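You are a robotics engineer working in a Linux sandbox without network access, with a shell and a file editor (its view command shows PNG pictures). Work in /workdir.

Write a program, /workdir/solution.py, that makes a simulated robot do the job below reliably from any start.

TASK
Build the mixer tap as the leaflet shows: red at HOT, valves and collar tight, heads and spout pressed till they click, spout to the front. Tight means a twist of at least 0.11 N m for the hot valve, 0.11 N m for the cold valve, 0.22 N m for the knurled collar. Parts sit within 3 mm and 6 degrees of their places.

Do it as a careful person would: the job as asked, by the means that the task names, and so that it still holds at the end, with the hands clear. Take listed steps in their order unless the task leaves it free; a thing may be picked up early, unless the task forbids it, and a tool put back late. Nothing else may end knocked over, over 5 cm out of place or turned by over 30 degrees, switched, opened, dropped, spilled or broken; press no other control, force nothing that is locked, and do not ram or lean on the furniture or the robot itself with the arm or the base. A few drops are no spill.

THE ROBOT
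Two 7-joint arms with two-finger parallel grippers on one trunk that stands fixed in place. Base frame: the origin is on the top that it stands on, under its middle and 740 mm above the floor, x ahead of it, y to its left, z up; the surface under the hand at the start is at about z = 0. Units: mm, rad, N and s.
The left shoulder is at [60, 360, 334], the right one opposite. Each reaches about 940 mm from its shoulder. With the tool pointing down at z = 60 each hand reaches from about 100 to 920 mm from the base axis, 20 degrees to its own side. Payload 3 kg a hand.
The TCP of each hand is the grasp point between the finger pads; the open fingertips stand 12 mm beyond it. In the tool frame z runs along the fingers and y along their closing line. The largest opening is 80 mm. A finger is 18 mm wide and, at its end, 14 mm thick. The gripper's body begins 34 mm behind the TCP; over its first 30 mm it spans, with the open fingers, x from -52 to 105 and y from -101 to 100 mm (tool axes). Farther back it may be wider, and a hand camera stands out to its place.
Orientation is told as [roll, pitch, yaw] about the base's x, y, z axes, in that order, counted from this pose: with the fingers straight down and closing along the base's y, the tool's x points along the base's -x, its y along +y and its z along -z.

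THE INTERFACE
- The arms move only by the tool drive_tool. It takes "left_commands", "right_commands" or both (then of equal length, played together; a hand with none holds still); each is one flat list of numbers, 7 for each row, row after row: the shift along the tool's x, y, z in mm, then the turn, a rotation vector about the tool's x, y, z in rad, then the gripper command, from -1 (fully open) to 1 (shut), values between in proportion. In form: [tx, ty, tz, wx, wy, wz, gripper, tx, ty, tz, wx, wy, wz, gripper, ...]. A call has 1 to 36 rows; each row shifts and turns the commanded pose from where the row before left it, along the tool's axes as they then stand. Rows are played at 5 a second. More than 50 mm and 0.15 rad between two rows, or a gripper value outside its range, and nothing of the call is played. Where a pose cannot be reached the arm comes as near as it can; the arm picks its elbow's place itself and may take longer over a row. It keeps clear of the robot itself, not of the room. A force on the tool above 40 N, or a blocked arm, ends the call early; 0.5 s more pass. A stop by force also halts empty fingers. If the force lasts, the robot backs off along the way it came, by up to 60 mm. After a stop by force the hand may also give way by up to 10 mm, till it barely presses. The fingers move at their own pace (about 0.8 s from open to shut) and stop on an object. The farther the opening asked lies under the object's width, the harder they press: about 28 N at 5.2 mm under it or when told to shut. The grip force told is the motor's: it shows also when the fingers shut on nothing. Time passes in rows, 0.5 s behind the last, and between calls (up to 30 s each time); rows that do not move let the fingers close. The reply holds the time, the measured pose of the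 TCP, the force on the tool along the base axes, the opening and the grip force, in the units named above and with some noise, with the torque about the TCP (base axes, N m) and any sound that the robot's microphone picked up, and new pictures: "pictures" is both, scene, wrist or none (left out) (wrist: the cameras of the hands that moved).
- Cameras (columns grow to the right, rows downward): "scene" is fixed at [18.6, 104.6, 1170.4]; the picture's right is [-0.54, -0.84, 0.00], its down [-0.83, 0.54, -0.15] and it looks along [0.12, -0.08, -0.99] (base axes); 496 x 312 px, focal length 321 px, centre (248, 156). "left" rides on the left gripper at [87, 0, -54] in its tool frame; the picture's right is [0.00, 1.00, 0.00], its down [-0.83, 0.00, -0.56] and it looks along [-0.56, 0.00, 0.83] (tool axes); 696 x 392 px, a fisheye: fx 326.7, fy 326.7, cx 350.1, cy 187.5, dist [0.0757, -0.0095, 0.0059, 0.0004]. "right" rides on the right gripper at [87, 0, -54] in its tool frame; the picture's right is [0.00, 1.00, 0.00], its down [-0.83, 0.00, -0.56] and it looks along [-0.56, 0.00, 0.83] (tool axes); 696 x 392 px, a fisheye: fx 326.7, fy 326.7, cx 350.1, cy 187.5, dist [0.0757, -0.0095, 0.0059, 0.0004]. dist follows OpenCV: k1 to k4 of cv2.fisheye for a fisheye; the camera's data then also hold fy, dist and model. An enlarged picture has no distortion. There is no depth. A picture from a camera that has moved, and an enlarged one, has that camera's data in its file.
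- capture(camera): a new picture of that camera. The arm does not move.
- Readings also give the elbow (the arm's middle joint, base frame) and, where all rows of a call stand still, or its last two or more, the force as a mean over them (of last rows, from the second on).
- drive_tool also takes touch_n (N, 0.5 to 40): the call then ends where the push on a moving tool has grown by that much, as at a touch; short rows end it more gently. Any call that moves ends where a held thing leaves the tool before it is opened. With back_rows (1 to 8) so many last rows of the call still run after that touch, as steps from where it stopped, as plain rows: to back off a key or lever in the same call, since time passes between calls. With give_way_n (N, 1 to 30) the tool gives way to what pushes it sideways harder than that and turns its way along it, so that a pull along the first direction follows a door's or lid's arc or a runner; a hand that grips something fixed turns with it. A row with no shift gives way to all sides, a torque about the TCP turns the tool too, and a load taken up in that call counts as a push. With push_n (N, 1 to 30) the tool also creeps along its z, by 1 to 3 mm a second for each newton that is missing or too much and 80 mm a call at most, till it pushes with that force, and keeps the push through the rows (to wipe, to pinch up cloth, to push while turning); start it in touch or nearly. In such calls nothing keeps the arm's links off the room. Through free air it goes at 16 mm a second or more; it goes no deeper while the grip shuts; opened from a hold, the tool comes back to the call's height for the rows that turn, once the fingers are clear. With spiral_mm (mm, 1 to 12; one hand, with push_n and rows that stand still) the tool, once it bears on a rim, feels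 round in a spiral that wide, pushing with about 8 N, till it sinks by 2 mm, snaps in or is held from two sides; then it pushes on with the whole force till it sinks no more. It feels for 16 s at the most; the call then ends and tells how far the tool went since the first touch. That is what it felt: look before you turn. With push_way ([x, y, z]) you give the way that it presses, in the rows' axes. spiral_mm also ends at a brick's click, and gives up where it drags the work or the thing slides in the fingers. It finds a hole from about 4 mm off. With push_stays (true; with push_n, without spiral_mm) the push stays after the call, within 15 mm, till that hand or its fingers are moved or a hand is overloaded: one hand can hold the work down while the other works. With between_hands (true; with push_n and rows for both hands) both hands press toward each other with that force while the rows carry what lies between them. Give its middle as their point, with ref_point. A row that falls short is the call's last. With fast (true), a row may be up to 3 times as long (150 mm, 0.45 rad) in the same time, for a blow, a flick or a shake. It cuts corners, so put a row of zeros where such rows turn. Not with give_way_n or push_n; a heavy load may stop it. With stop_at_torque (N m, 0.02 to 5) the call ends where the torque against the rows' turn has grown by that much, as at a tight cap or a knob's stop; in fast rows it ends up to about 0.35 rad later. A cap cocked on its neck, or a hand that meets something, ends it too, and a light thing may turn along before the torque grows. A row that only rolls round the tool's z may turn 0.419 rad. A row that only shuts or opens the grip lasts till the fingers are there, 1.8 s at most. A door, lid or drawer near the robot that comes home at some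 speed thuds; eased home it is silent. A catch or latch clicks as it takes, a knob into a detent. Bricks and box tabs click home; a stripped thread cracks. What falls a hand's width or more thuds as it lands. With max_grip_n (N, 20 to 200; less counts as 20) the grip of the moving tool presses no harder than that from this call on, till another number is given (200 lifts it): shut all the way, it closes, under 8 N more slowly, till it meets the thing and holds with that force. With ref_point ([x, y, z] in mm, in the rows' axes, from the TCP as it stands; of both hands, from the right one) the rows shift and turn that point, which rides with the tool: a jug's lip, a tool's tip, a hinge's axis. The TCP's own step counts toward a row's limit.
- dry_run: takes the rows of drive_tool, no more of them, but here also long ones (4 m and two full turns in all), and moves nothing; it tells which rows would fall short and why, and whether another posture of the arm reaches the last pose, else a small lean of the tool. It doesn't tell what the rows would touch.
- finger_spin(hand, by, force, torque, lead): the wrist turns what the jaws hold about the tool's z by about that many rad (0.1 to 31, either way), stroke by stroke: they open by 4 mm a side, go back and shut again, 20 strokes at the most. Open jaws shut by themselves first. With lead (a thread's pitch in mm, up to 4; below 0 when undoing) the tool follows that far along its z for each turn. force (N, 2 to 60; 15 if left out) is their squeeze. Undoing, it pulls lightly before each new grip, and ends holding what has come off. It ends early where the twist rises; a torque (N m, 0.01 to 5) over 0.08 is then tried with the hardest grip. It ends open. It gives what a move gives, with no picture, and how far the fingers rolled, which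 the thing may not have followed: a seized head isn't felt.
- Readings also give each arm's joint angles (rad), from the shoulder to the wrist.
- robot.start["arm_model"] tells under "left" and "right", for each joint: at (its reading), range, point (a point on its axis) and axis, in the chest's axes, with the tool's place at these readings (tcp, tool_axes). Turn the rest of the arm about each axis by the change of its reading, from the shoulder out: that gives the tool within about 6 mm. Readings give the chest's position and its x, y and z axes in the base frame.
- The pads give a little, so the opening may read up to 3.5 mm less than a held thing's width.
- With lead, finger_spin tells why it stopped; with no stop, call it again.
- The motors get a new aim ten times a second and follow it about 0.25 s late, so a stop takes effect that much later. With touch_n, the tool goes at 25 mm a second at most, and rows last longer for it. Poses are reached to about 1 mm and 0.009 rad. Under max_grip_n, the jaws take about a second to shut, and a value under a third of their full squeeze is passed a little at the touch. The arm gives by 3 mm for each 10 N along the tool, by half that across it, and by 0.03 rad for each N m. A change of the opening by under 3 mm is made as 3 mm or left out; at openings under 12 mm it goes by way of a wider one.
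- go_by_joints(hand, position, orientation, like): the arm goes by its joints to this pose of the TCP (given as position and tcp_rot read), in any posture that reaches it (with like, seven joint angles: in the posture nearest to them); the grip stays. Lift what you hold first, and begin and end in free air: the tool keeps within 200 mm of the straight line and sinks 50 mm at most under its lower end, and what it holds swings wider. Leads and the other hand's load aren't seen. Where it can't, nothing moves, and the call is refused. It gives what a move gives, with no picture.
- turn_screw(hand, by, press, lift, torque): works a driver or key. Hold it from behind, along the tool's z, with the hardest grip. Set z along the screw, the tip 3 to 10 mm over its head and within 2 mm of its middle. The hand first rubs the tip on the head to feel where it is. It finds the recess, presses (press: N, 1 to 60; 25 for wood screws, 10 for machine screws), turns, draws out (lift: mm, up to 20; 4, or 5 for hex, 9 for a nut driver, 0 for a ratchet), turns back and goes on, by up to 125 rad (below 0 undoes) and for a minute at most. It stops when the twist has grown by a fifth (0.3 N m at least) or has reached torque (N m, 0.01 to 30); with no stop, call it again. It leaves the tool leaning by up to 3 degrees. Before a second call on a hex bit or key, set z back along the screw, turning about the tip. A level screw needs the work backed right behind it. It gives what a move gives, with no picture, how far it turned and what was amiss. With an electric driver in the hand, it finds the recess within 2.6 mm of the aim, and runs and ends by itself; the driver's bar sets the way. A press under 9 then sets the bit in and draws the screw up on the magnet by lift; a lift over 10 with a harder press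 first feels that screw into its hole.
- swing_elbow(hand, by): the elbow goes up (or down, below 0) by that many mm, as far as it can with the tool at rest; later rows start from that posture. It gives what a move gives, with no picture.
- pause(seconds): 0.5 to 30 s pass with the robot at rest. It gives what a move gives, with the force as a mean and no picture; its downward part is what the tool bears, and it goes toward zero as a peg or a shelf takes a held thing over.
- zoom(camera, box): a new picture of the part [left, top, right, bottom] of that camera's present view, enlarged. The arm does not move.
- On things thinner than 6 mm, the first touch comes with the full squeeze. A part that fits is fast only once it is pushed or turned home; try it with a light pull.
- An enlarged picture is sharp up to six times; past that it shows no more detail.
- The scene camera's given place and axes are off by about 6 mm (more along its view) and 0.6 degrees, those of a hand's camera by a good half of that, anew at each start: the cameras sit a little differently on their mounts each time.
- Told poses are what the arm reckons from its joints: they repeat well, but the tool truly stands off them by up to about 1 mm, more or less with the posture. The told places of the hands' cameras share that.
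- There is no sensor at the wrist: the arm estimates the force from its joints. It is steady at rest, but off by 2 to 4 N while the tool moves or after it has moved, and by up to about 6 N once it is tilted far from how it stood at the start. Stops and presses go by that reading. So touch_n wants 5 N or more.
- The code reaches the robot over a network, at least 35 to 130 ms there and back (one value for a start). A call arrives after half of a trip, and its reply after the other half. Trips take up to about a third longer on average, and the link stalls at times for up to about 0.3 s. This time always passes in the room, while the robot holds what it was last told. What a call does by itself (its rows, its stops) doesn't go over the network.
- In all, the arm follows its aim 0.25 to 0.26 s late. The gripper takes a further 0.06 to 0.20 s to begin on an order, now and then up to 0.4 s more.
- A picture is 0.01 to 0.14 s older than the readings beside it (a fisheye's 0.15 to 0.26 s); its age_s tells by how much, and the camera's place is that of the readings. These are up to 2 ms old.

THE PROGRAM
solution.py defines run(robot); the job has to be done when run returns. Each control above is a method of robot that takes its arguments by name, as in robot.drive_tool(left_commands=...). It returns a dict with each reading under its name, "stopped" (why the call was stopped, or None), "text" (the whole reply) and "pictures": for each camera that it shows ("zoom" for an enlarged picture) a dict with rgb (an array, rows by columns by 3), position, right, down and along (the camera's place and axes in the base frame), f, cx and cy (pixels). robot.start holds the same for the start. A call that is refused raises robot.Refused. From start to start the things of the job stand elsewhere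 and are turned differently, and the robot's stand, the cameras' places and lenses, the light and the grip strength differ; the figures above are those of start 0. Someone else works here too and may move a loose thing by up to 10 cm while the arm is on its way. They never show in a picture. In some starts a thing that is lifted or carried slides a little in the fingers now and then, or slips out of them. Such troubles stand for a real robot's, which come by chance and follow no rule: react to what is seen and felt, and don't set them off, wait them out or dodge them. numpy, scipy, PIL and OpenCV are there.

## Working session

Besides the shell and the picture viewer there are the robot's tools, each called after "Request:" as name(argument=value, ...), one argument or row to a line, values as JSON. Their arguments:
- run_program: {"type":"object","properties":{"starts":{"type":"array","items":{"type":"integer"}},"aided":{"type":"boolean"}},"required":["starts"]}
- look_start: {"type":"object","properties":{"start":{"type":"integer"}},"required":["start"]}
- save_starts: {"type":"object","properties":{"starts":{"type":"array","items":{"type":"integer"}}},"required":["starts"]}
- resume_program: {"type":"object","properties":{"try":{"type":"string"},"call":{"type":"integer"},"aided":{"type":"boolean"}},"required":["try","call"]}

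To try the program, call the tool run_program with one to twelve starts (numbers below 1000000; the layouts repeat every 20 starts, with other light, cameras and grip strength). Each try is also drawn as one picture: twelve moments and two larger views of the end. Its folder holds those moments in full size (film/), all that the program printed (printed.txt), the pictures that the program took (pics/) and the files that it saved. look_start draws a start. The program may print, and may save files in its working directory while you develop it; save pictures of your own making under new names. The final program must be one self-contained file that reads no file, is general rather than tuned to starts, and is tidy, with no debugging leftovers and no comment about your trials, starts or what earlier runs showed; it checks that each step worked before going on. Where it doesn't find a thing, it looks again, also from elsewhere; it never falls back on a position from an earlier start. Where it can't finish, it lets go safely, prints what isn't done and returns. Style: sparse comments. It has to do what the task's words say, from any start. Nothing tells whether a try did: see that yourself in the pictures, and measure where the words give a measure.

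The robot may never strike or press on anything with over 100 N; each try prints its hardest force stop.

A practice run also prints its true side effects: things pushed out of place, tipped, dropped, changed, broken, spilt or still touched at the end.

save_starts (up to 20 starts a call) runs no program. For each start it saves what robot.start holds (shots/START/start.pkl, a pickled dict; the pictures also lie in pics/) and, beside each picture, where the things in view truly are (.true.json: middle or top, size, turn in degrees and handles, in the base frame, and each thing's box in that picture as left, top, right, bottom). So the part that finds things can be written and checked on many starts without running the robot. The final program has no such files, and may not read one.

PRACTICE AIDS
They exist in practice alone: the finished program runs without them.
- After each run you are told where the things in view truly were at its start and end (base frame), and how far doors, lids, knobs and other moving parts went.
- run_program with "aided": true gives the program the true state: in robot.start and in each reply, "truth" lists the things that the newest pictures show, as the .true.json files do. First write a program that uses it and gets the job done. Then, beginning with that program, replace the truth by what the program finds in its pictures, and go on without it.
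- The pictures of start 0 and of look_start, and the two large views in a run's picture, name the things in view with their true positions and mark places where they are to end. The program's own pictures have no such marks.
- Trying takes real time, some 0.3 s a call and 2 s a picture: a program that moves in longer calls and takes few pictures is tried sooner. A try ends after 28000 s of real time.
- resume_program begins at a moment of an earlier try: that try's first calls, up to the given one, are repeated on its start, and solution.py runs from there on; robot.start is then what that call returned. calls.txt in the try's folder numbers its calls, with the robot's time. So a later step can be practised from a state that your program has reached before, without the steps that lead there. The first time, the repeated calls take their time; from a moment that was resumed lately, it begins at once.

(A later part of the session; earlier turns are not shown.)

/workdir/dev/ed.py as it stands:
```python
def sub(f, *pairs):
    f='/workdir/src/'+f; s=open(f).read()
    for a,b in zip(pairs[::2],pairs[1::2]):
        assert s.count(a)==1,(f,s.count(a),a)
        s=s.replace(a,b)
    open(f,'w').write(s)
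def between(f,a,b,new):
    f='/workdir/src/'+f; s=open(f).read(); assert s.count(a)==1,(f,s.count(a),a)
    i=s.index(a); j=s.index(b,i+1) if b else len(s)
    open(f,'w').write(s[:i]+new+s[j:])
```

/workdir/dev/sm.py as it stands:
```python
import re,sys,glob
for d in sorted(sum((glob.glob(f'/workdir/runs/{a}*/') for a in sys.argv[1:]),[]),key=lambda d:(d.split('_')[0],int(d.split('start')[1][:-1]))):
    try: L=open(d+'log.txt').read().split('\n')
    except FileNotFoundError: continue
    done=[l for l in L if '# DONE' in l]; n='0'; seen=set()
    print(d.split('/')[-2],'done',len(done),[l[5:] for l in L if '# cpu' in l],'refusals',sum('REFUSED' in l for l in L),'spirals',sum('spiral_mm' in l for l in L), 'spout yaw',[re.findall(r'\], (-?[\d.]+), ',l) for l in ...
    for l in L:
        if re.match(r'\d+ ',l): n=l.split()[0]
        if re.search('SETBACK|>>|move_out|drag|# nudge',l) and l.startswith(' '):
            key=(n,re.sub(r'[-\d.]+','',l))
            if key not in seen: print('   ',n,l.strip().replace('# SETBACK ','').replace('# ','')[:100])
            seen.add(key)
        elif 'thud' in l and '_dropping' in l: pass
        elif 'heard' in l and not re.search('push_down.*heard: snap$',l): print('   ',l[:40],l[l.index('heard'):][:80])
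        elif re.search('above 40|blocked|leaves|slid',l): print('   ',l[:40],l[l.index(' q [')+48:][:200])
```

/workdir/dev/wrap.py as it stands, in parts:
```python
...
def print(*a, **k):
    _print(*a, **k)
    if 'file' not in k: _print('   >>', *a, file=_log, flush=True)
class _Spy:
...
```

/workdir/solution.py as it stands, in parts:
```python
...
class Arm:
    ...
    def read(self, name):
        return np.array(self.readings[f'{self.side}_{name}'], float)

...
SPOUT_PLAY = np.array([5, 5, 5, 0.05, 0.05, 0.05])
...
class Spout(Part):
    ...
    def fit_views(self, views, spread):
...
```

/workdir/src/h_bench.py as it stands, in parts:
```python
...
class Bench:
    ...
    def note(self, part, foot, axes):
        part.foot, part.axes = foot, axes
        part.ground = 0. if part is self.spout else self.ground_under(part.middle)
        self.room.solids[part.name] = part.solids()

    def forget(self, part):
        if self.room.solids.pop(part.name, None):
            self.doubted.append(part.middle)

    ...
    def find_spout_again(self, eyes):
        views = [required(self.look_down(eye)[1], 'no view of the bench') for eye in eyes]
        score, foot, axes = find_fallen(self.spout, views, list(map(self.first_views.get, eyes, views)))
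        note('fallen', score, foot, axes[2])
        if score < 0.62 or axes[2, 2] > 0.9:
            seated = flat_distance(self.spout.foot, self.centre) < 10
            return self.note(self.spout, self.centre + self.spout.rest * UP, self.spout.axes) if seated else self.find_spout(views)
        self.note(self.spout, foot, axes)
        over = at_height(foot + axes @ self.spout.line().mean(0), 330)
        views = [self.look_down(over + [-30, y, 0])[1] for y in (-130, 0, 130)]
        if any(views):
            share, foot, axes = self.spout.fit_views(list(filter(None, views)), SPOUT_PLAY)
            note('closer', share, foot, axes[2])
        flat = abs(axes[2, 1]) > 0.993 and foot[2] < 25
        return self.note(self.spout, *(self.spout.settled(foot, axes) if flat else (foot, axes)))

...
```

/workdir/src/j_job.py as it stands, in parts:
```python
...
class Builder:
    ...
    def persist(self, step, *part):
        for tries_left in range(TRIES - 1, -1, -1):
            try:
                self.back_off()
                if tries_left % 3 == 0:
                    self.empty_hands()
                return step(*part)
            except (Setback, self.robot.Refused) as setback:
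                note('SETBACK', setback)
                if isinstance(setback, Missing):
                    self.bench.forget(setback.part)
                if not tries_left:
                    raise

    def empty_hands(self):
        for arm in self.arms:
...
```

Request:
run_program(
  starts=[60,69,74,75,76,77,78,79,80,81,82,83],
  aided=true,
)

```text
start 60: the program ran to its end; ended at 1654 s after 1055 calls; force stops 0; side effects: none; picture: runs/050_start60/film.png
truly, at the start (base frame, mm): valve shroud middle [186.0, 77.0, 22.0], turned -69.0 degrees; spout bush middle [125.0, 192.0, 13.0], turned 69.0 degrees; hot valve middle [384.0, 489.0, 11.0], turned -19.0 degrees; hot tap head middle [366.0, -278.0, 16.0], turned 123.0 degrees; cold valve middle [315.0, 363.0, 33.0], turned -90.0 degrees; cold tap head middle [250.0, -230.0, 16.0], turned 176.0 degrees; knurled collar middle [193.0, 5.0, 10.0], turned -77.0 degrees; swan neck spout middle [317.0, -150.0, 115.0], turned -90.0 degrees; leaflet middle [578.0, 73.0, 133.0], turned -93.0 degrees
truly, at the end (base frame, mm): valve shroud middle [275.0, 191.0, 104.0], turned 137.0 degrees; valve shroud middle [275.0, 10.0, 104.0], turned -96.0 degrees; spout bush middle [275.0, 100.0, 102.0], turned 58.0 degrees; hot valve middle [275.0, 190.0, 113.0], turned -87.0 degrees; hot tap head middle [275.0, 190.0, 143.0], turned -73.0 degrees; cold valve middle [275.0, 10.0, 113.0], turned -113.0 degrees; cold tap head middle [275.0, 10.0, 143.0], turned -107.0 degrees; knurled collar middle [275.0, 100.0, 109.0], turned 111.0 degrees; swan neck spout middle [216.0, 99.0, 195.0], turned -89.0 degrees

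start 69: the program ran to its end; ended at 1273 s after 791 calls; force stops 0; side effects: none; picture: runs/050_start69/film.png
truly, at the start (base frame, mm): valve shroud middle [420.0, 509.0, 22.0], turned 150.0 degrees; valve shroud middle [188.0, 248.0, 22.0], turned 68.0 degrees; spout bush middle [230.0, 472.0, 13.0], turned -71.0 degrees; hot valve middle [432.0, 603.0, 11.0], turned 81.0 degrees; hot tap head middle [454.0, -111.0, 16.0], turned 149.0 degrees; cold valve middle [315.0, 463.0, 33.0], turned -90.0 degrees; cold tap head middle [182.0, -153.0, 16.0], turned -88.0 degrees; knurled collar middle [114.0, 73.0, 10.0], turned -117.0 degrees; swan neck spout middle [317.0, -50.0, 115.0], turned -90.0 degrees; leaflet middle [559.0, 233.0, 133.0], turned -91.0 degrees
truly, at the end (base frame, mm): valve shroud middle [276.0, 110.0, 104.0], turned 90.0 degrees; valve shroud middle [275.0, 290.0, 104.0], turned -114.0 degrees; spout bush middle [275.0, 200.0, 103.0], turned -159.0 degrees; hot valve middle [275.0, 290.0, 113.0], turned -90.0 degrees; hot tap head middle [275.0, 290.0, 143.0], turned 178.0 degrees; cold valve middle [275.0, 110.0, 113.0], turned -142.0 degrees; cold tap head middle [275.0, 110.0, 143.0], turned -132.0 degrees; knurled collar middle [275.0, 200.0, 109.0], turned -72.0 degrees; swan neck spout middle [216.0, 199.0, 195.0], turned -89.0 degrees

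start 74: the program ran to its end; ended at 1288 s after 797 calls; force stops 0; side effects: none; picture: runs/050_start74/film.png
truly, at the start (base frame, mm): valve shroud middle [401.0, 421.0, 22.0], turned 81.0 degrees; valve shroud middle [197.0, 425.0, 22.0], turned -98.0 degrees; spout bush middle [236.0, 546.0, 13.0], turned -168.0 degrees; hot valve middle [315.0, 518.0, 33.0], turned -90.0 degrees; hot tap head middle [304.0, -143.0, 16.0], turned -105.0 degrees; cold valve middle [395.0, 359.0, 11.0], turned -113.0 degrees; cold tap head middle [149.0, -135.0, 16.0], turned -72.0 degrees; knurled collar middle [187.0, 96.0, 10.0], turned -81.0 degrees; swan neck spout middle [317.0, -50.0, 115.0], turned -90.0 degrees; leaflet middle [546.0, 373.0, 133.0], turned -91.0 degrees
truly, at the end (base frame, mm): valve shroud middle [275.0, 110.0, 104.0], turned 71.0 degrees; valve shroud middle [275.0, 291.0, 104.0], turned 179.0 degrees; spout bush middle [275.0, 200.0, 102.0], turned -22.0 degrees; hot valve middle [275.0, 290.0, 113.0], turned -105.0 degrees; hot tap head middle [275.0, 290.0, 143.0], turned -75.0 degrees; cold valve middle [275.0, 110.0, 113.0], turned -76.0 degrees; cold tap head middle [275.0, 110.0, 143.0], turned -118.0 degrees; knurled collar middle [275.0, 200.0, 109.0], turned 36.0 degrees; swan neck spout middle [216.0, 200.0, 195.0], turned -90.0 degrees

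start 75: the program ran to its end; ended at 1211 s after 779 calls; force stops 0; side effects: none; picture: runs/050_start75/film.png
truly, at the start (base frame, mm): valve shroud middle [427.0, 92.0, 22.0], turned -115.0 degrees; valve shroud middle [411.0, 399.0, 22.0], turned -109.0 degrees; spout bush middle [100.0, 218.0, 13.0], turned 76.0 degrees; hot valve middle [315.0, 418.0, 33.0], turned -90.0 degrees; hot tap head middle [356.0, -255.0, 16.0], turned -62.0 degrees; cold valve middle [333.0, 289.0, 11.0], turned 23.0 degrees; cold tap head middle [182.0, -235.0, 16.0], turned -80.0 degrees; knurled collar middle [108.0, -24.0, 10.0], turned -123.0 degrees; swan neck spout middle [317.0, -150.0, 115.0], turned -90.0 degrees; leaflet middle [622.0, 111.0, 133.0], turned -87.0 degrees; thread tape reel middle [740.0, -410.0, 8.0], turned -90.0 degrees
truly, at the end (base frame, mm): valve shroud middle [274.0, 191.0, 104.0], turned -130.0 degrees; valve shroud middle [275.0, 10.0, 104.0], turned -124.0 degrees; spout bush middle [275.0, 100.0, 102.0], turned 55.0 degrees; hot valve middle [275.0, 190.0, 113.0], turned -102.0 degrees; hot tap head middle [275.0, 190.0, 143.0], turned -77.0 degrees; cold valve middle [275.0, 10.0, 113.0], turned -99.0 degrees; cold tap head middle [275.0, 10.0, 143.0], turned -110.0 degrees; knurled collar middle [275.0, 100.0, 109.0], turned -110.0 degrees; swan neck spout middle [216.0, 100.0, 195.0], turned -90.0 degrees

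start 76: the program ran to its end; ended at 1246 s after 737 calls; force stops 0; side effects: none; picture: runs/050_start76/film.png
truly, at the start (base frame, mm): valve shroud middle [80.0, 134.0, 22.0], turned -34.0 degrees; valve shroud middle [464.0, 243.0, 22.0], turned 94.0 degrees; spout bush middle [370.0, 232.0, 13.0], turned -101.0 degrees; hot valve middle [413.0, 551.0, 11.0], turned 21.0 degrees; hot tap head middle [358.0, -241.0, 16.0], turned -118.0 degrees; cold valve middle [315.0, 363.0, 33.0], turned -90.0 degrees; cold tap head middle [105.0, -190.0, 16.0], turned -130.0 degrees; knurled collar middle [114.0, -97.0, 10.0], turned -105.0 degrees; swan neck spout middle [317.0, -150.0, 115.0], turned -90.0 degrees; leaflet middle [605.0, 54.0, 133.0], turned -91.0 degrees; thread tape reel middle [740.0, -410.0, 8.0], turned -90.0 degrees
truly, at the end (base frame, mm): valve shroud middle [276.0, 190.0, 104.0], turned -49.0 degrees; valve shroud middle [274.0, 10.0, 104.0], turned 84.0 degrees; spout bush middle [275.0, 100.0, 102.0], turned -153.0 degrees; hot valve middle [275.0, 190.0, 113.0], turned -156.0 degrees; hot tap head middle [275.0, 190.0, 143.0], turned -132.0 degrees; cold valve middle [275.0, 10.0, 113.0], turned -104.0 degrees; cold tap head middle [275.0, 10.0, 143.0], turned -145.0 degrees; knurled collar middle [275.0, 100.0, 109.0], turned 43.0 degrees; swan neck spout middle [216.0, 100.0, 195.0], turned -90.0 degrees

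start 77: the program ran to its end; ended at 1392 s after 855 calls; force stops 0; side effects: none; picture: runs/050_start77/film.png
truly, at the start (base frame, mm): valve shroud middle [321.0, -5.0, 22.0], turned -171.0 degrees; valve shroud middle [320.0, 128.0, 22.0], turned 175.0 degrees; spout bush middle [8.0, 195.0, 13.0], turned 42.0 degrees; hot valve middle [265.0, 368.0, 33.0], turned -90.0 degrees; hot tap head middle [267.0, -295.0, 16.0], turned -71.0 degrees; cold valve middle [265.0, 313.0, 33.0], turned -90.0 degrees; cold tap head middle [92.0, -167.0, 16.0], turned -67.0 degrees; knurled collar middle [163.0, -175.0, 10.0], turned -90.0 degrees; swan neck spout middle [267.0, -200.0, 115.0], turned -90.0 degrees; leaflet middle [534.0, -19.0, 133.0], turned -79.0 degrees
truly, at the end (base frame, mm): valve shroud middle [226.0, -40.0, 104.0], turned 173.0 degrees; valve shroud middle [225.0, 141.0, 104.0], turned 161.0 degrees; spout bush middle [225.0, 50.0, 103.0], turned 29.0 degrees; hot valve middle [225.0, 140.0, 113.0], turned -120.0 degrees; hot tap head middle [225.0, 140.0, 143.0], turned 27.0 degrees; cold valve middle [225.0, -40.0, 113.0], turned -47.0 degrees; cold tap head middle [225.0, -40.0, 143.0], turned -82.0 degrees; knurled collar middle [225.0, 50.0, 109.0], turned 12.0 degrees; swan neck spout middle [166.0, 49.0, 195.0], turned -89.0 degrees

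start 78: the program ran to its end; ended at 1203 s after 799 calls; force stops 0; side effects: none; picture: runs/050_start78/film.png
truly, at the start (base frame, mm): valve shroud middle [200.0, -1.0, 22.0], turned -100.0 degrees; valve shroud middle [69.0, 141.0, 22.0], turned -74.0 degrees; spout bush middle [378.0, 151.0, 13.0], turned 1.0 degrees; hot valve middle [232.0, 161.0, 11.0], turned -95.0 degrees; hot tap head middle [326.0, -527.0, 16.0], turned -71.0 degrees; cold valve middle [315.0, 63.0, 33.0], turned -90.0 degrees; cold tap head middle [249.0, -539.0, 16.0], turned -105.0 degrees; knurled collar middle [200.0, -450.0, 10.0], turned -61.0 degrees; swan neck spout middle [317.0, -450.0, 115.0], turned -90.0 degrees; leaflet middle [570.0, -207.0, 133.0], turned -104.0 degrees
truly, at the end (base frame, mm): valve shroud middle [275.0, -110.0, 104.0], turned -121.0 degrees; valve shroud middle [275.0, -289.0, 104.0], turned 74.0 degrees; spout bush middle [275.0, -200.0, 103.0], turned -10.0 degrees; hot valve middle [275.0, -110.0, 113.0], turned -26.0 degrees; hot tap head middle [275.0, -110.0, 143.0], turned 35.0 degrees; cold valve middle [275.0, -290.0, 113.0], turned 165.0 degrees; cold tap head middle [275.0, -290.0, 143.0], turned -30.0 degrees; knurled collar middle [275.0, -200.0, 109.0], turned -28.0 degrees; swan neck spout middle [216.0, -200.0, 195.0], turned -90.0 degrees

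start 79: the program ran to its end; ended at 1453 s after 890 calls; force stops 0; side effects: none; picture: runs/050_start79/film.png
truly, at the start (base frame, mm): valve shroud middle [185.0, 260.0, 22.0], turned 35.0 degrees; valve shroud middle [167.0, -41.0, 22.0], turned -151.0 degrees; spout bush middle [115.0, 176.0, 13.0], turned 140.0 degrees; hot valve middle [233.0, 332.0, 11.0], turned -76.0 degrees; hot tap head middle [347.0, -390.0, 16.0], turned -51.0 degrees; cold valve middle [315.0, 263.0, 33.0], turned -90.0 degrees; cold tap head middle [246.0, -321.0, 16.0], turned -58.0 degrees; knurled collar middle [208.0, -253.0, 10.0], turned -87.0 degrees; swan neck spout middle [317.0, -250.0, 115.0], turned -90.0 degrees; leaflet middle [562.0, -32.0, 133.0], turned -101.0 degrees
truly, at the end (base frame, mm): valve shroud middle [275.0, 90.0, 104.0], turned -25.0 degrees; valve shroud middle [276.0, -91.0, 104.0], turned 104.0 degrees; spout bush middle [275.0, 0.0, 102.0], turned 126.0 degrees; hot valve middle [275.0, 90.0, 113.0], turned -26.0 degrees; hot tap head middle [275.0, 90.0, 143.0], turned -96.0 degrees; cold valve middle [275.0, -90.0, 113.0], turned 126.0 degrees; cold tap head middle [275.0, -90.0, 143.0], turned 66.0 degrees; knurled collar middle [275.0, 0.0, 109.0], turned 51.0 degrees; swan neck spout middle [216.0, 0.0, 195.0], turned -90.0 degrees

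start 80: the program ran to its end; ended at 1401 s after 928 calls; force stops 0; side effects: none; picture: runs/050_start80/film.png
truly, at the start (base frame, mm): valve shroud middle [186.0, 77.0, 22.0], turned -69.0 degrees; valve shroud middle [210.0, 495.0, 22.0], turned -96.0 degrees; spout bush middle [125.0, 192.0, 13.0], turned 69.0 degrees; hot valve middle [384.0, 489.0, 11.0], turned -19.0 degrees; hot tap head middle [366.0, -278.0, 16.0], turned 123.0 degrees; cold valve middle [315.0, 363.0, 33.0], turned -90.0 degrees; cold tap head middle [250.0, -230.0, 16.0], turned 176.0 degrees; knurled collar middle [193.0, 5.0, 10.0], turned -77.0 degrees; swan neck spout middle [317.0, -150.0, 115.0], turned -90.0 degrees; leaflet middle [578.0, 73.0, 133.0], turned -93.0 degrees
truly, at the end (base frame, mm): valve shroud middle [275.0, 189.0, 104.0], turned 123.0 degrees; valve shroud middle [275.0, 11.0, 104.0], turned 173.0 degrees; spout bush middle [275.0, 100.0, 102.0], turned 55.0 degrees; hot tap head middle [275.0, 190.0, 143.0], turned -126.0 degrees; cold tap head middle [275.0, 10.0, 143.0], turned 116.0 degrees; knurled collar middle [275.0, 100.0, 109.0], turned 98.0 degrees; swan neck spout middle [216.0, 100.0, 195.0], turned -90.0 degrees

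start 81: the program ran to its end; ended at 1156 s after 733 calls; force stops 0; side effects: none; picture: runs/050_start81/film.png
truly, at the start (base frame, mm): valve shroud middle [223.0, 540.0, 22.0], turned -171.0 degrees; valve shroud middle [175.0, 674.0, 22.0], turned 5.0 degrees; spout bush middle [394.0, 243.0, 13.0], turned -30.0 degrees; hot valve middle [299.0, 621.0, 11.0], turned 109.0 degrees; hot tap head middle [369.0, -164.0, 16.0], turned -91.0 degrees; cold valve middle [315.0, 463.0, 33.0], turned -90.0 degrees; cold tap head middle [143.0, -167.0, 16.0], turned 18.0 degrees; knurled collar middle [95.0, 51.0, 10.0], turned -73.0 degrees; swan neck spout middle [317.0, -50.0, 115.0], turned -90.0 degrees; leaflet middle [588.0, 275.0, 133.0], turned -93.0 degrees
truly, at the end (base frame, mm): valve shroud middle [276.0, 109.0, 104.0], turned -20.0 degrees; valve shroud middle [274.0, 290.0, 104.0], turned -99.0 degrees; spout bush middle [275.0, 201.0, 103.0], turned -90.0 degrees; hot valve middle [275.0, 290.0, 113.0], turned -91.0 degrees; hot tap head middle [275.0, 290.0, 143.0], turned -31.0 degrees; cold valve middle [275.0, 110.0, 113.0], turned -160.0 degrees; cold tap head middle [275.0, 110.0, 143.0], turned -117.0 degrees; knurled collar middle [275.0, 200.0, 109.0], turned -21.0 degrees; swan neck spout middle [216.0, 199.0, 195.0], turned -89.0 degrees

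start 82: the program ran to its end; ended at 1237 s after 791 calls; force stops 0; side effects: none; picture: runs/050_start82/film.png
truly, at the start (base frame, mm): valve shroud middle [112.0, 108.0, 22.0], turned 117.0 degrees; valve shroud middle [384.0, 203.0, 22.0], turned -145.0 degrees; spout bush middle [148.0, 224.0, 13.0], turned -162.0 degrees; hot valve middle [442.0, 341.0, 11.0], turned 73.0 degrees; hot tap head middle [400.0, -371.0, 16.0], turned -119.0 degrees; cold valve middle [315.0, 263.0, 33.0], turned -90.0 degrees; cold tap head middle [289.0, -351.0, 16.0], turned -76.0 degrees; knurled collar middle [131.0, -226.0, 10.0], turned -77.0 degrees; swan neck spout middle [317.0, -250.0, 115.0], turned -90.0 degrees; leaflet middle [594.0, 8.0, 133.0], turned -71.0 degrees; thread tape reel middle [740.0, -510.0, 8.0], turned -90.0 degrees
truly, at the end (base frame, mm): valve shroud middle [276.0, -90.0, 104.0], turned 86.0 degrees; valve shroud middle [275.0, 91.0, 104.0], turned 50.0 degrees; spout bush middle [275.0, 0.0, 102.0], turned -119.0 degrees; hot valve middle [275.0, 90.0, 113.0], turned -145.0 degrees; hot tap head middle [275.0, 90.0, 143.0], turned -134.0 degrees; cold valve middle [275.0, -90.0, 113.0], turned 138.0 degrees; cold tap head middle [275.0, -90.0, 143.0], turned 149.0 degrees; knurled collar middle [275.0, 0.0, 109.0], turned 130.0 degrees; swan neck spout middle [216.0, 0.0, 195.0], turned -90.0 degrees

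start 83: the program ran to its end; ended at 1239 s after 794 calls; force stops 0; side effects: none; picture: runs/050_start83/film.png
truly, at the start (base frame, mm): valve shroud middle [416.0, 249.0, 22.0], turned -103.0 degrees; valve shroud middle [420.0, 374.0, 22.0], turned 26.0 degrees; spout bush middle [125.0, 577.0, 13.0], turned -53.0 degrees; hot valve middle [315.0, 518.0, 33.0], turned -90.0 degrees; hot tap head middle [311.0, -173.0, 16.0], turned -98.0 degrees; cold valve middle [329.0, 398.0, 12.0], turned 39.0 degrees; cold tap head middle [195.0, -134.0, 16.0], turned 166.0 degrees; knurled collar middle [108.0, -18.0, 10.0], turned -129.0 degrees; swan neck spout middle [317.0, -50.0, 115.0], turned -90.0 degrees; leaflet middle [578.0, 194.0, 133.0], turned -94.0 degrees
truly, at the end (base frame, mm): valve shroud middle [274.0, 111.0, 104.0], turned -133.0 degrees; valve shroud middle [276.0, 290.0, 104.0], turned 101.0 degrees; spout bush middle [275.0, 200.0, 103.0], turned -180.0 degrees; hot valve middle [275.0, 290.0, 113.0], turned -104.0 degrees; hot tap head middle [275.0, 290.0, 143.0], turned 50.0 degrees; cold valve middle [275.0, 110.0, 113.0], turned -104.0 degrees; cold tap head middle [275.0, 110.0, 143.0], turned 166.0 degrees; knurled collar middle [275.0, 200.0, 109.0], turned -116.0 degrees; swan neck spout middle [216.0, 200.0, 195.0], turned -90.0 degrees
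```

```bash
cd /workdir; python dev/sm.py 050 | grep -v move_out | cut -c1-140
```

```text
050_start60 done 9 ['cpu 143.53'] refusals 0 spirals 3 spout yaw [['-89.0']]
    482 jump<travel<take_up go_by l  712.5 [ heard: thud stopped (left hand): the held thing left the tool; the commanded pos
    482 the cold shroud slipped out of the fingers
    524 the cold shroud is not where it was
    662 jump<travel<take_up go_by l  997.1 [ heard: thud stopped (left hand): the held thing left the tool; the commanded pos
    662 the cold head slipped out of the fingers
050_start69 done 9 ['cpu 78.63'] refusals 0 spirals 2 spout yaw [['-89.0']]
    449 the cold shroud is not where it was
050_start74 done 9 ['cpu 77.63'] refusals 0 spirals 1 spout yaw [['-90.0']]
050_start75 done 9 ['cpu 72.56'] refusals 3 spirals 1 spout yaw [['-90.0']]
050_start76 done 9 ['cpu 97.29'] refusals 0 spirals 2 spout yaw [['-90.0']]
    447 no free way for the right arm
050_start77 done 9 ['cpu 100.91'] refusals 0 spirals 5 spout yaw [['-89.0']]
    256 jump<travel<take_up go_by r  361.5 [ heard: thud stopped (right hand): the held thing left the tool; the commanded po
    256 the cold valve slipped out of the fingers
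    291 jump<travel<take_up go_by r  420.6 [ heard: thud stopped (right hand): the held thing left the tool; the commanded po
    291 the cold valve slipped out of the fingers
    525 jump<travel<take_up go_by r  815.8 [ heard: thud stopped (right hand): the held thing left the tool; the commanded po
    525 the hot head slipped out of the fingers
050_start78 done 9 ['cpu 66.64'] refusals 0 spirals 1 spout yaw [['-90.0']]
050_start79 done 9 ['cpu 141.62'] refusals 3 spirals 3 spout yaw [['-90.0']]
    546 the cold head is not where it was
050_start80 done 9 ['cpu 107.2'] refusals 1 spirals 2 spout yaw [['-90.0']]
    506 jump<travel<take_up go_by r  721.8 [ heard: thud stopped (right hand): the held thing left the tool; the commanded po
    506 the hot head slipped out of the fingers
    700 the collar slipped out of the fingers
    748 the collar is not where it was
050_start81 done 9 ['cpu 70.02'] refusals 0 spirals 2 spout yaw [['-89.0']]
    255 the hot valve was not between the fingers
050_start82 done 9 ['cpu 73.44'] refusals 0 spirals 1 spout yaw [['-90.0']]
    531 the cold head was not between the fingers
050_start83 done 9 ['cpu 83.83'] refusals 0 spirals 0 spout yaw [['-90.0']]
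    492 the hot head was not between the fingers
```

```bash
cd /workdir && cat src/a_head.py src/e_plan.py
```

```text
"""Builds the mixer tap: valves, shrouds, heads, bush, collar, spout."""
from collections import deque, namedtuple
from contextlib import contextmanager
from copy import copy
from itertools import product, takewhile

import cv2
import numpy as np
from scipy.ndimage import map_coordinates
from scipy.optimize import least_squares
from scipy.spatial.transform import Rotation

UP = np.array([0., 0., 1.])
TOOL_DOWN = np.diag([-1., 1., -1.])


def unit(v):
    return v / (np.linalg.norm(v, axis=-1, keepdims=True) + 1e-12)


def wrap(angle, middle=0., period=2 * np.pi):
    return (angle - middle + period / 2) % period - period / 2 + middle


def heading(angle):
    angle = np.asarray(angle, float)
    return np.stack([np.cos(angle), np.sin(angle), 0 * angle], -1)


def turn(axis, angle):
    angle = np.asarray(angle, float)
    i, j = (axis + 1) % 3, (axis + 2) % 3
    R = np.zeros(angle.shape + (3, 3))
    R[..., axis, axis] = 1
    R[..., i, i] = R[..., j, j] = np.cos(angle)
    R[..., j, i] = np.sin(angle)
    R[..., i, j] = -np.sin(angle)
    return R


def rotation(vector):
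    return Rotation.from_rotvec(vector).as_matrix()


def at_height(p, z):
    return np.array([p[0], p[1], z], float)


def flat_distance(a, b):
    return float(np.hypot(a[0] - b[0], a[1] - b[1]))


# ---------------------------------------------------------------- planning

OTHER = {'left': 'right', 'right': 'left'}
PARKED = [np.array([swing, -0.45, 0, 1.45, 0, 2.0, -0.8]) for swing in (0., -0.8, -1.55)]
SWING = np.array([1, 1, 1, 1, 0.7, 0.7, 0.4])
STRAY_TOP = 45.  # A part that was moved unseen may stand anywhere.
Grips = namedtuple('Grips', 'p R opening penalty')
Stance = namedtuple('Stance', 'merit arm p R opening hover posture parking')


def alike(q, other):
    return abs(q - other).max() < 0.25


class Room:
    """What stands on the bench, and collision-free ways around it."""

    def __init__(self, arms):
        self.arms = arms
        self.solids = {'unseen': [Solid([600, 0, 0], [450, 1000, 280])]}
        self.set_walls(np.array([225., 200., 0.]))
        self.random = np.random.default_rng(0)
        self.failed = []

    def set_walls(self, tap):
        """The back wall, its shelf and the side wall, which stand fixed around the tap."""
        self.solids['walls'] = [Solid(at_height(tap, 0) + centre, half) for centre, half in (
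            ([745, 0, 500], [200, 2000, 1500]), ([520, 0, 1240], [200, 2000, 500]), ([0, -1090, 500], [2000, 200, 1500]))]

    def thing_gap(self, balls, skip=()):
        flat = balls.reshape(-1, 4)
        low, high = (flat[:, :3] - flat[:, 3:]).min(0) - 60, (flat[:, :3] + flat[:, 3:]).max(0) + 60
        near = [s for name, solids in self.solids.items() if name not in skip for s in solids
                if (s.centre + s.extent > low).all() and (s.centre - s.extent < high).all()]
        return solid_gap(balls, near)

    def link_gap(self, arm):
        return self.thing_gap(np.vstack(arm_balls(arm.side, arm.q, arm.tool())[3:7]))

    def gaps(self, side, q, tool, skip=(), others=None):
        """Free room of postures: toward the things, and toward the robot for each posture of the other arm."""
        balls = arm_balls(side, q, tool)
        outer, moving = np.concatenate(balls[3:7], -2), np.concatenate(balls[1:], -2)
        things = np.minimum(self.thing_gap(balls[7], skip), self.thing_gap(outer) - 15)
        things = np.minimum(things, (outer[..., 2] - outer[..., 3]).min(-1) - 15)
        own = np.minimum.reduce([solid_gap(moving, MAST), solid_gap(np.concatenate(balls[5:], -2), PLINTHS),
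                                 ball_gap(np.concatenate(balls[5:], -2), np.concatenate(balls[:2], -2)),
                                 ball_gap(np.concatenate(balls[6:], -2), balls[2]), 2 * ball_gap(balls[5], balls[2]) - 30,
                                 ball_gap(balls[7], balls[5][..., :5, :]) + 8]) - 2
        other = self.arms[OTHER[side]]
        between = [0.7 * (ball_gap(moving, np.vstack(arm_balls(other.side, o, other.tool()))) - 26)
                   for o in ([other.q] if others is None else others)]
        return things, np.minimum(own, between)

    def chain(self, side, points, R, tool, skip=(), roll_room=0.):
        """The best run of neighbouring postures through points: (merit, postures, parking of the other arm)."""
        sets = [postures(side, p, R) for p in points]
        if not all(len(s) for s in sets):
            return None
        run = [sets[0]]
        for s in sets[1:]:
            run.append(s[((run[-1][:, None] - s) ** 2).sum(-1).argmin(1)])
        run = np.stack(run, 1)
        lengths = np.linalg.norm(np.diff(points, axis=0), axis=1)
        swerve = (abs(np.diff(run, axis=1)).max(-1) / (0.15 + lengths / 110)).max(-1, initial=0)
        margin = joint_margin(run).min(1)
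        roll = np.minimum(run[..., 6] - JOINT_RANGE[6, 0], JOINT_RANGE[6, 1] - run[..., 6]).min(1)
        elbow = forward(side, run[:, 0])[0][3][:, 2]
        merit = (1.5 * np.sqrt(np.minimum(margin / 0.3, 1)) - 1.5 - np.maximum(swerve - 0.4, 0)
                 - np.maximum(480 - elbow, 0) / 400 - 0.12 * abs(run[:, 0, [2, 4]]).sum(1) - 0.05 * abs(run[:, 0, 6] + 0.8))
        order = [i for i in np.argsort(-merit) if swerve[i] < 1 and margin[i] > 0.03 and roll[i] > roll_room][:24]
        if not order:
            return None
        other = self.arms[OTHER[side]]
        parkings = [other.q] if self.arms[side].load or other.load else [
            q for q in PARKED if self.thing_gap(np.vstack(arm_balls(other.side, q, other.tool())[3:])) > 20]
        things, robot = self.gaps(side, run[order], tool, skip, parkings)
        robot = np.minimum(robot.min(-1), 25)
        things, free = things.min(-1), robot.max(0)
        merit = np.where((things > 1) & (free > 0.5), merit[order] + 0.6 * np.log(np.maximum(free, 0.5) / 25), -np.inf)
        i = merit.argmax()
        if merit[i] == -np.inf:
            return None
        return merit[i], run[order[i]], parkings[np.argmax(robot[:, i] * [1 if alike(q, other.q) else 0.7 for q in parkings])]

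    def hand_room(self, hands, skip):
        """Free room of hands: toward the things, and toward the robot's fixed parts."""
        lowest = (hands[..., 2] - hands[..., 3]).min(-1)
        return np.minimum(self.thing_gap(hands, skip), np.where(lowest > 0.5, np.inf, lowest)), solid_gap(hands, MAST + PLINTHS + COLUMNS) - 2

    def roomiest(self, family, skip):
        """A spread of grips from family(dice), each bettered step by step toward more room for the hand."""
        dice = self.random.random((30, 120, 5))
        dice[..., 0] = np.linspace(0, 1, 120)
        for spread in (0.2, 0.15, 0.1, 0.06, 0.03, 0):
            grips = family(dice.reshape(-1, 5))
            room = np.array(self.hand_room(placed(hand_balls(grips.opening), grips.p, grips.R), skip))
            merits = (0.55 * np.log(np.clip(room, 2, [[12], [25]])) + np.minimum(room - 2, 0)).sum(0) - grips.penalty
            best = dice[merits.reshape(30, 120).argmax(0), np.arange(120)]
            dice = np.clip(best + spread * self.random.normal(0, [0.15, 1, 1, 1, 1], dice.shape), 0, 1)
            dice[0] = best
        return family(best)

    def stance(self, arms, grips, rise, skip=(), sweep=0., watched=None):
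        """The best of the arms and grips to work in, coming straight from `rise` away; or None."""
        tools, hovers = hand_balls(grips.opening), grips.p + rise
        hands = np.concatenate([placed(tools, grips.p + share * rise, grips.R) for share in (0, 0.15, 0.4, 0.7, 1)]
                               + [placed(tools, grips.p, grips.R @ turn(2, sweep * k / 4)) for k in range(-4, 5) if sweep], -2)
        things, robot = self.hand_room(hands, skip)
        order = np.flatnonzero((things > 1.5) & (robot > 0.5))
        merits = 0.5 * np.log(np.minimum(things[order] / 12, 1)) - grips.penalty[order]
        if watched is not None and len(order):
            merits -= 2 * self.hidden_share((hovers + grips.R @ MOUNT)[order], watched, skip)
        hopes = merits + 0.6 * np.log(np.minimum(robot[order] / 25, 1))
        best = None
        for hope, merit, i in sorted(zip(hopes, merits, order), reverse=True)[:150]:
            for arm in arms:
                doubt = sum(failed.arm is arm and np.linalg.norm(failed.p - grips.p[i]) < 15
                            and np.linalg.norm(failed.R - grips.R[i]) < 0.3 for failed in self.failed)
                found = (best is None or hope - doubt > best.merit + 0.1) and self.chain(
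                    arm.side, [hovers[i], grips.p[i]], grips.R[i], tools[i], skip, sweep)
                if found and (best is None or merit - doubt + found[0] > best.merit):
                    best = Stance(merit - doubt + found[0], arm, *(v[i] for v in grips[:3]), hovers[i], found[1][0], found[2])
        return best

    def hidden_share(self, eyes, points, skip):
        lines = points[:, None] + (eyes[:, None] - points)[:, :, None] * np.linspace(0, 1, 30)[:, None] ** 2
        return (self.thing_gap(np.concatenate([lines, 0 * lines[..., :1]], -1), skip) < 0).mean(1)

    @contextmanager
    def trying(self, stance):
        """A stance in which something goes wrong stays on the list of those to shun."""
        self.failed.append(stance)
        yield
        self.failed.pop()

    def take_up(self, stance):
        other = self.arms[OTHER[stance.arm.side]]
        with self.trying(stance):
            if not alike(other.q, stance.parking):
                if not any(alike(stance.arm.q, q) for q in PARKED) and any(alike(other.q, q) for q in PARKED):
                    self.travel(stance.arm, PARKED[0])
                self.travel(other, stance.parking)
            self.travel(stance.arm, stance.posture)

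    def way(self, arm, goal, margin):
        """Postures that lead to the goal by straight joint moves: the direct way, bent until it keeps clear."""
        tool, ends = arm.tool(), np.array([arm.q, goal])
        _, _, end_points, end_axes = forward(arm.side, ends)

        def free(q):
            things, robot = self.gaps(arm.side, q, tool)
            _, _, p, R = forward(arm.side, q)
            hand = placed(tool, p, R)
            return np.stack([things, (hand[..., 2] - hand[..., 3]).min(-1) - STRAY_TOP, 2 * robot[0], 200 * joint_margin(q), poise(p, R)], -1)

        def poise(p, R):
            """A load is carried level, low and without detours."""
            if arm.load is None:
                return np.full(p.shape[:-1], 100.)
            tilt = np.linalg.norm(R[..., None, 2, :] - end_axes[:, 2], axis=-1).sum(-1) - np.linalg.norm(end_axes[0, 2] - end_axes[1, 2])
            detour = np.linalg.norm(p[..., None, :] - end_points, axis=-1).sum(-1) - np.linalg.norm(end_points[0] - end_points[1])
            return 70 / (1 + 1.3 * tilt + detour / 120)

        def lack(q, share=1.):
            away = abs(q[..., None, :] - ends).max(-1)[..., None]
            wanted = np.minimum(margin, (at_ends + 60 * away).min(-2))
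            return np.maximum(np.minimum(wanted, share * wanted) - free(q), 0)

        def clear(a, b, share):
            return not lack(np.linspace(a, b, int(np.linalg.norm((b - a) * SWING) / 0.03) + 2), share).any()

        def corners(x):
            return np.vstack([ends[0], x.reshape(-1, 7), ends[1]])

        def cost(x):
            return np.r_[lack(blend @ corners(x)).ravel(), strides @ corners(x).ravel()]

        def slopes(x):
            nudged = lack((blend @ corners(x))[:, None] + 1e-3 * np.eye(8, 7, -1))
            rise = np.einsum('njk,nc->nkcj', (nudged[:, 1:] - nudged[:, :1]) / 1e-3, blend)
            return np.vstack([rise.reshape(-1, 42), strides])[:, 7:-7]

        at_ends = free(ends) - 2
        if clear(*ends, 0.8):
            return [goal]
        blend = np.maximum(1 - abs(np.linspace(0, 5, 41)[1:-1, None] - np.arange(6)), 0)
        strides = 12 * np.kron(np.diff(np.eye(6), axis=0), np.diag(SWING))
        direct, arch = np.linspace(*ends, 6)[1:-1], np.array([[0.7], [1], [1], [0.7]])
        for attempt in range(12):
            guess = direct + arch * (attempt % 3 + 1) / 3 * (PARKED[0] - direct) * [attempt % 2, 1, 1, 1, 1, 1, 0]
            guess += arch * self.random.normal(0, 0.05 * attempt, 7)
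            path = list(corners(least_squares(cost, guess.ravel(), slopes, ftol=0.01, max_nfev=40).x))
            if all(clear(a, b, 0.5) for a, b in zip(path, path[1:])):
                for i in range(4, 0, -1):
                    if clear(path[i - 1], path[i + 1], 0.8):
                        del path[i]
                return path[1:]
        return None

    def travel(self, arm, goal):
        for margin, hop in ((40, 1.1), (25, 0.6), (55, 0.4), (14, 0.3)):
            try:
                for q in self.way(arm, goal, margin) or []:
                    for step in np.linspace(arm.q, q, int((abs(q - arm.q) * SWING).max() / hop) + 2)[1:]:
                        arm.jump(step)
            except arm.robot.Refused:
                continue
            _, _, p, R = forward(arm.side, goal)
            if np.linalg.norm(arm.p - p) < 8 and np.linalg.norm(arm.R - R) < 0.1:
                return
        raise Setback(f'no free way for the {arm.side} arm')

    def park(self, arm):
        if not any(alike(arm.q, q) for q in PARKED):
            self.travel(arm, PARKED[0])
```

```bash
cd /workdir && grep -l "crack" runs/0[345]*/log.txt | head; grep -h "heard" runs/0[45]*/log.txt | sed 's/.*heard: \([a-z, ]*\).*/\1/' | sed 's/ stopped.*//; s/ the .*//' | sort | uniq -c
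cd dev && python - <<'E'
from ed import *
sub('j_job.py', """                note('SETBACK', setback)
                if isinstance(setback, Missing):
                    self.bench.forget(setback.part)
                if not tries_left:
                    raise
""", """                note('SETBACK', setback)
                if isinstance(setback, Missing):
                    self.bench.forget(setback.part)
                if not tries_left:
                    raise
                print(f'Trying again: {setback}.')
""")
sub('h_bench.py', """            share, foot, axes = self.spout.fit_views(list(filter(None, views)), SPOUT_PLAY)
            note('closer', share, foot, axes[2])
""", """            _, foot, axes = self.spout.fit_views(list(filter(None, views)), SPOUT_PLAY)
            note('closer', _, foot, axes[2])
""")
E
sed -i "s/    if 'file' not in k: _print/    if 'file' not in k and not a[0].startswith('Trying'): _print/" wrap.py
cat > final.sh <<'E'
cd /workdir; cat src/[a-z]_*.py | grep -v -E "^\s*(note|done)\(" > solution.py; python -m py_compile solution.py; rm -rf __pycache__
E
sh final.sh; cd ..; wc solution.py; grep -n -E "truly|\bnote\(|done\(" solution.py | grep -v "\.note(" ; python -m pyflakes solution.py 2>&1 | head; python - <<'E'
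import ast,re,collections
src=open('/workdir/solution.py').read(); t=ast.parse(src)
words=collections.Counter(re.findall(r'[A-Za-z_]\w*',src))
print('once:',sorted({n.name for n in ast.walk(t) if isinstance(n,(ast.FunctionDef,ast.ClassDef)) and words[n.name]==1}|{n.id for n in ast.walk(t) if isinstance(n,ast.Name) and isinstance(n.ctx,ast.Store) and words[n.id]==1}|{n.attr for n in ast.walk(t) if isinstance(n,ast.Attribute) and isinstance(n.ctx,ast.Store) and words[n.attr]==1}|{a.name for n in ast.walk(t) if isinstance(n,ast.ImportFrom) for a in n.names if words[a.name]==1}))
for f in ast.walk(t):
    if isinstance(f,ast.FunctionDef):
        st={n.id for n in ast.walk(f) if isinstance(n,ast.Name) and isinstance(n.ctx,ast.Store)}|{a.arg for a in f.args.args}
        ld={n.id for n in ast.walk(f) if isinstance(n,ast.Name) and isinstance(n.ctx,ast.Load)}
        u=st-ld-{'_','self'}
        if u: print(f.name,f.lineno,u)
print(max(map(len,src.split('\n'))), sum(len(l)>130 for l in src.split('\n')))
E
```

```text
    246 snap
     20 thud
      1 thud, thud
  2061  12520 102317 solution.py
1417:    def note(self, part, foot, axes):
python3.13: No module named pyflakes
once: []
shown 990 {'axes'}
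142 27
```

```bash
cd /workdir && sh dev/final.sh && wc -l solution.py && tail -14 solution.py && grep -n -E "open\(|pickle|truth|import" solution.py && cp solution.py data/final_v1.py
```

```text
2061 solution.py
        for arm in self.arms:
            self.room.park(arm)


def run(robot):
    builder = Builder(robot)
    try:
        builder.build()
    except (Setback, Lost, robot.Refused) as setback:
        print(f'Stopped: {setback}. Not fitted: {", ".join(part.name for part in builder.undone)}.')
    try:
        builder.persist(builder.stand_clear)
    except (Setback, robot.Refused) as setback:
        print(f'The hands are not parked: {setback}.')
2:from collections import deque, namedtuple
3:from contextlib import contextmanager
4:from copy import copy
5:from itertools import product, takewhile
7:import cv2
8:import numpy as np
9:from scipy.ndimage import map_coordinates
10:from scipy.optimize import least_squares
11:from scipy.spatial.transform import Rotation
```

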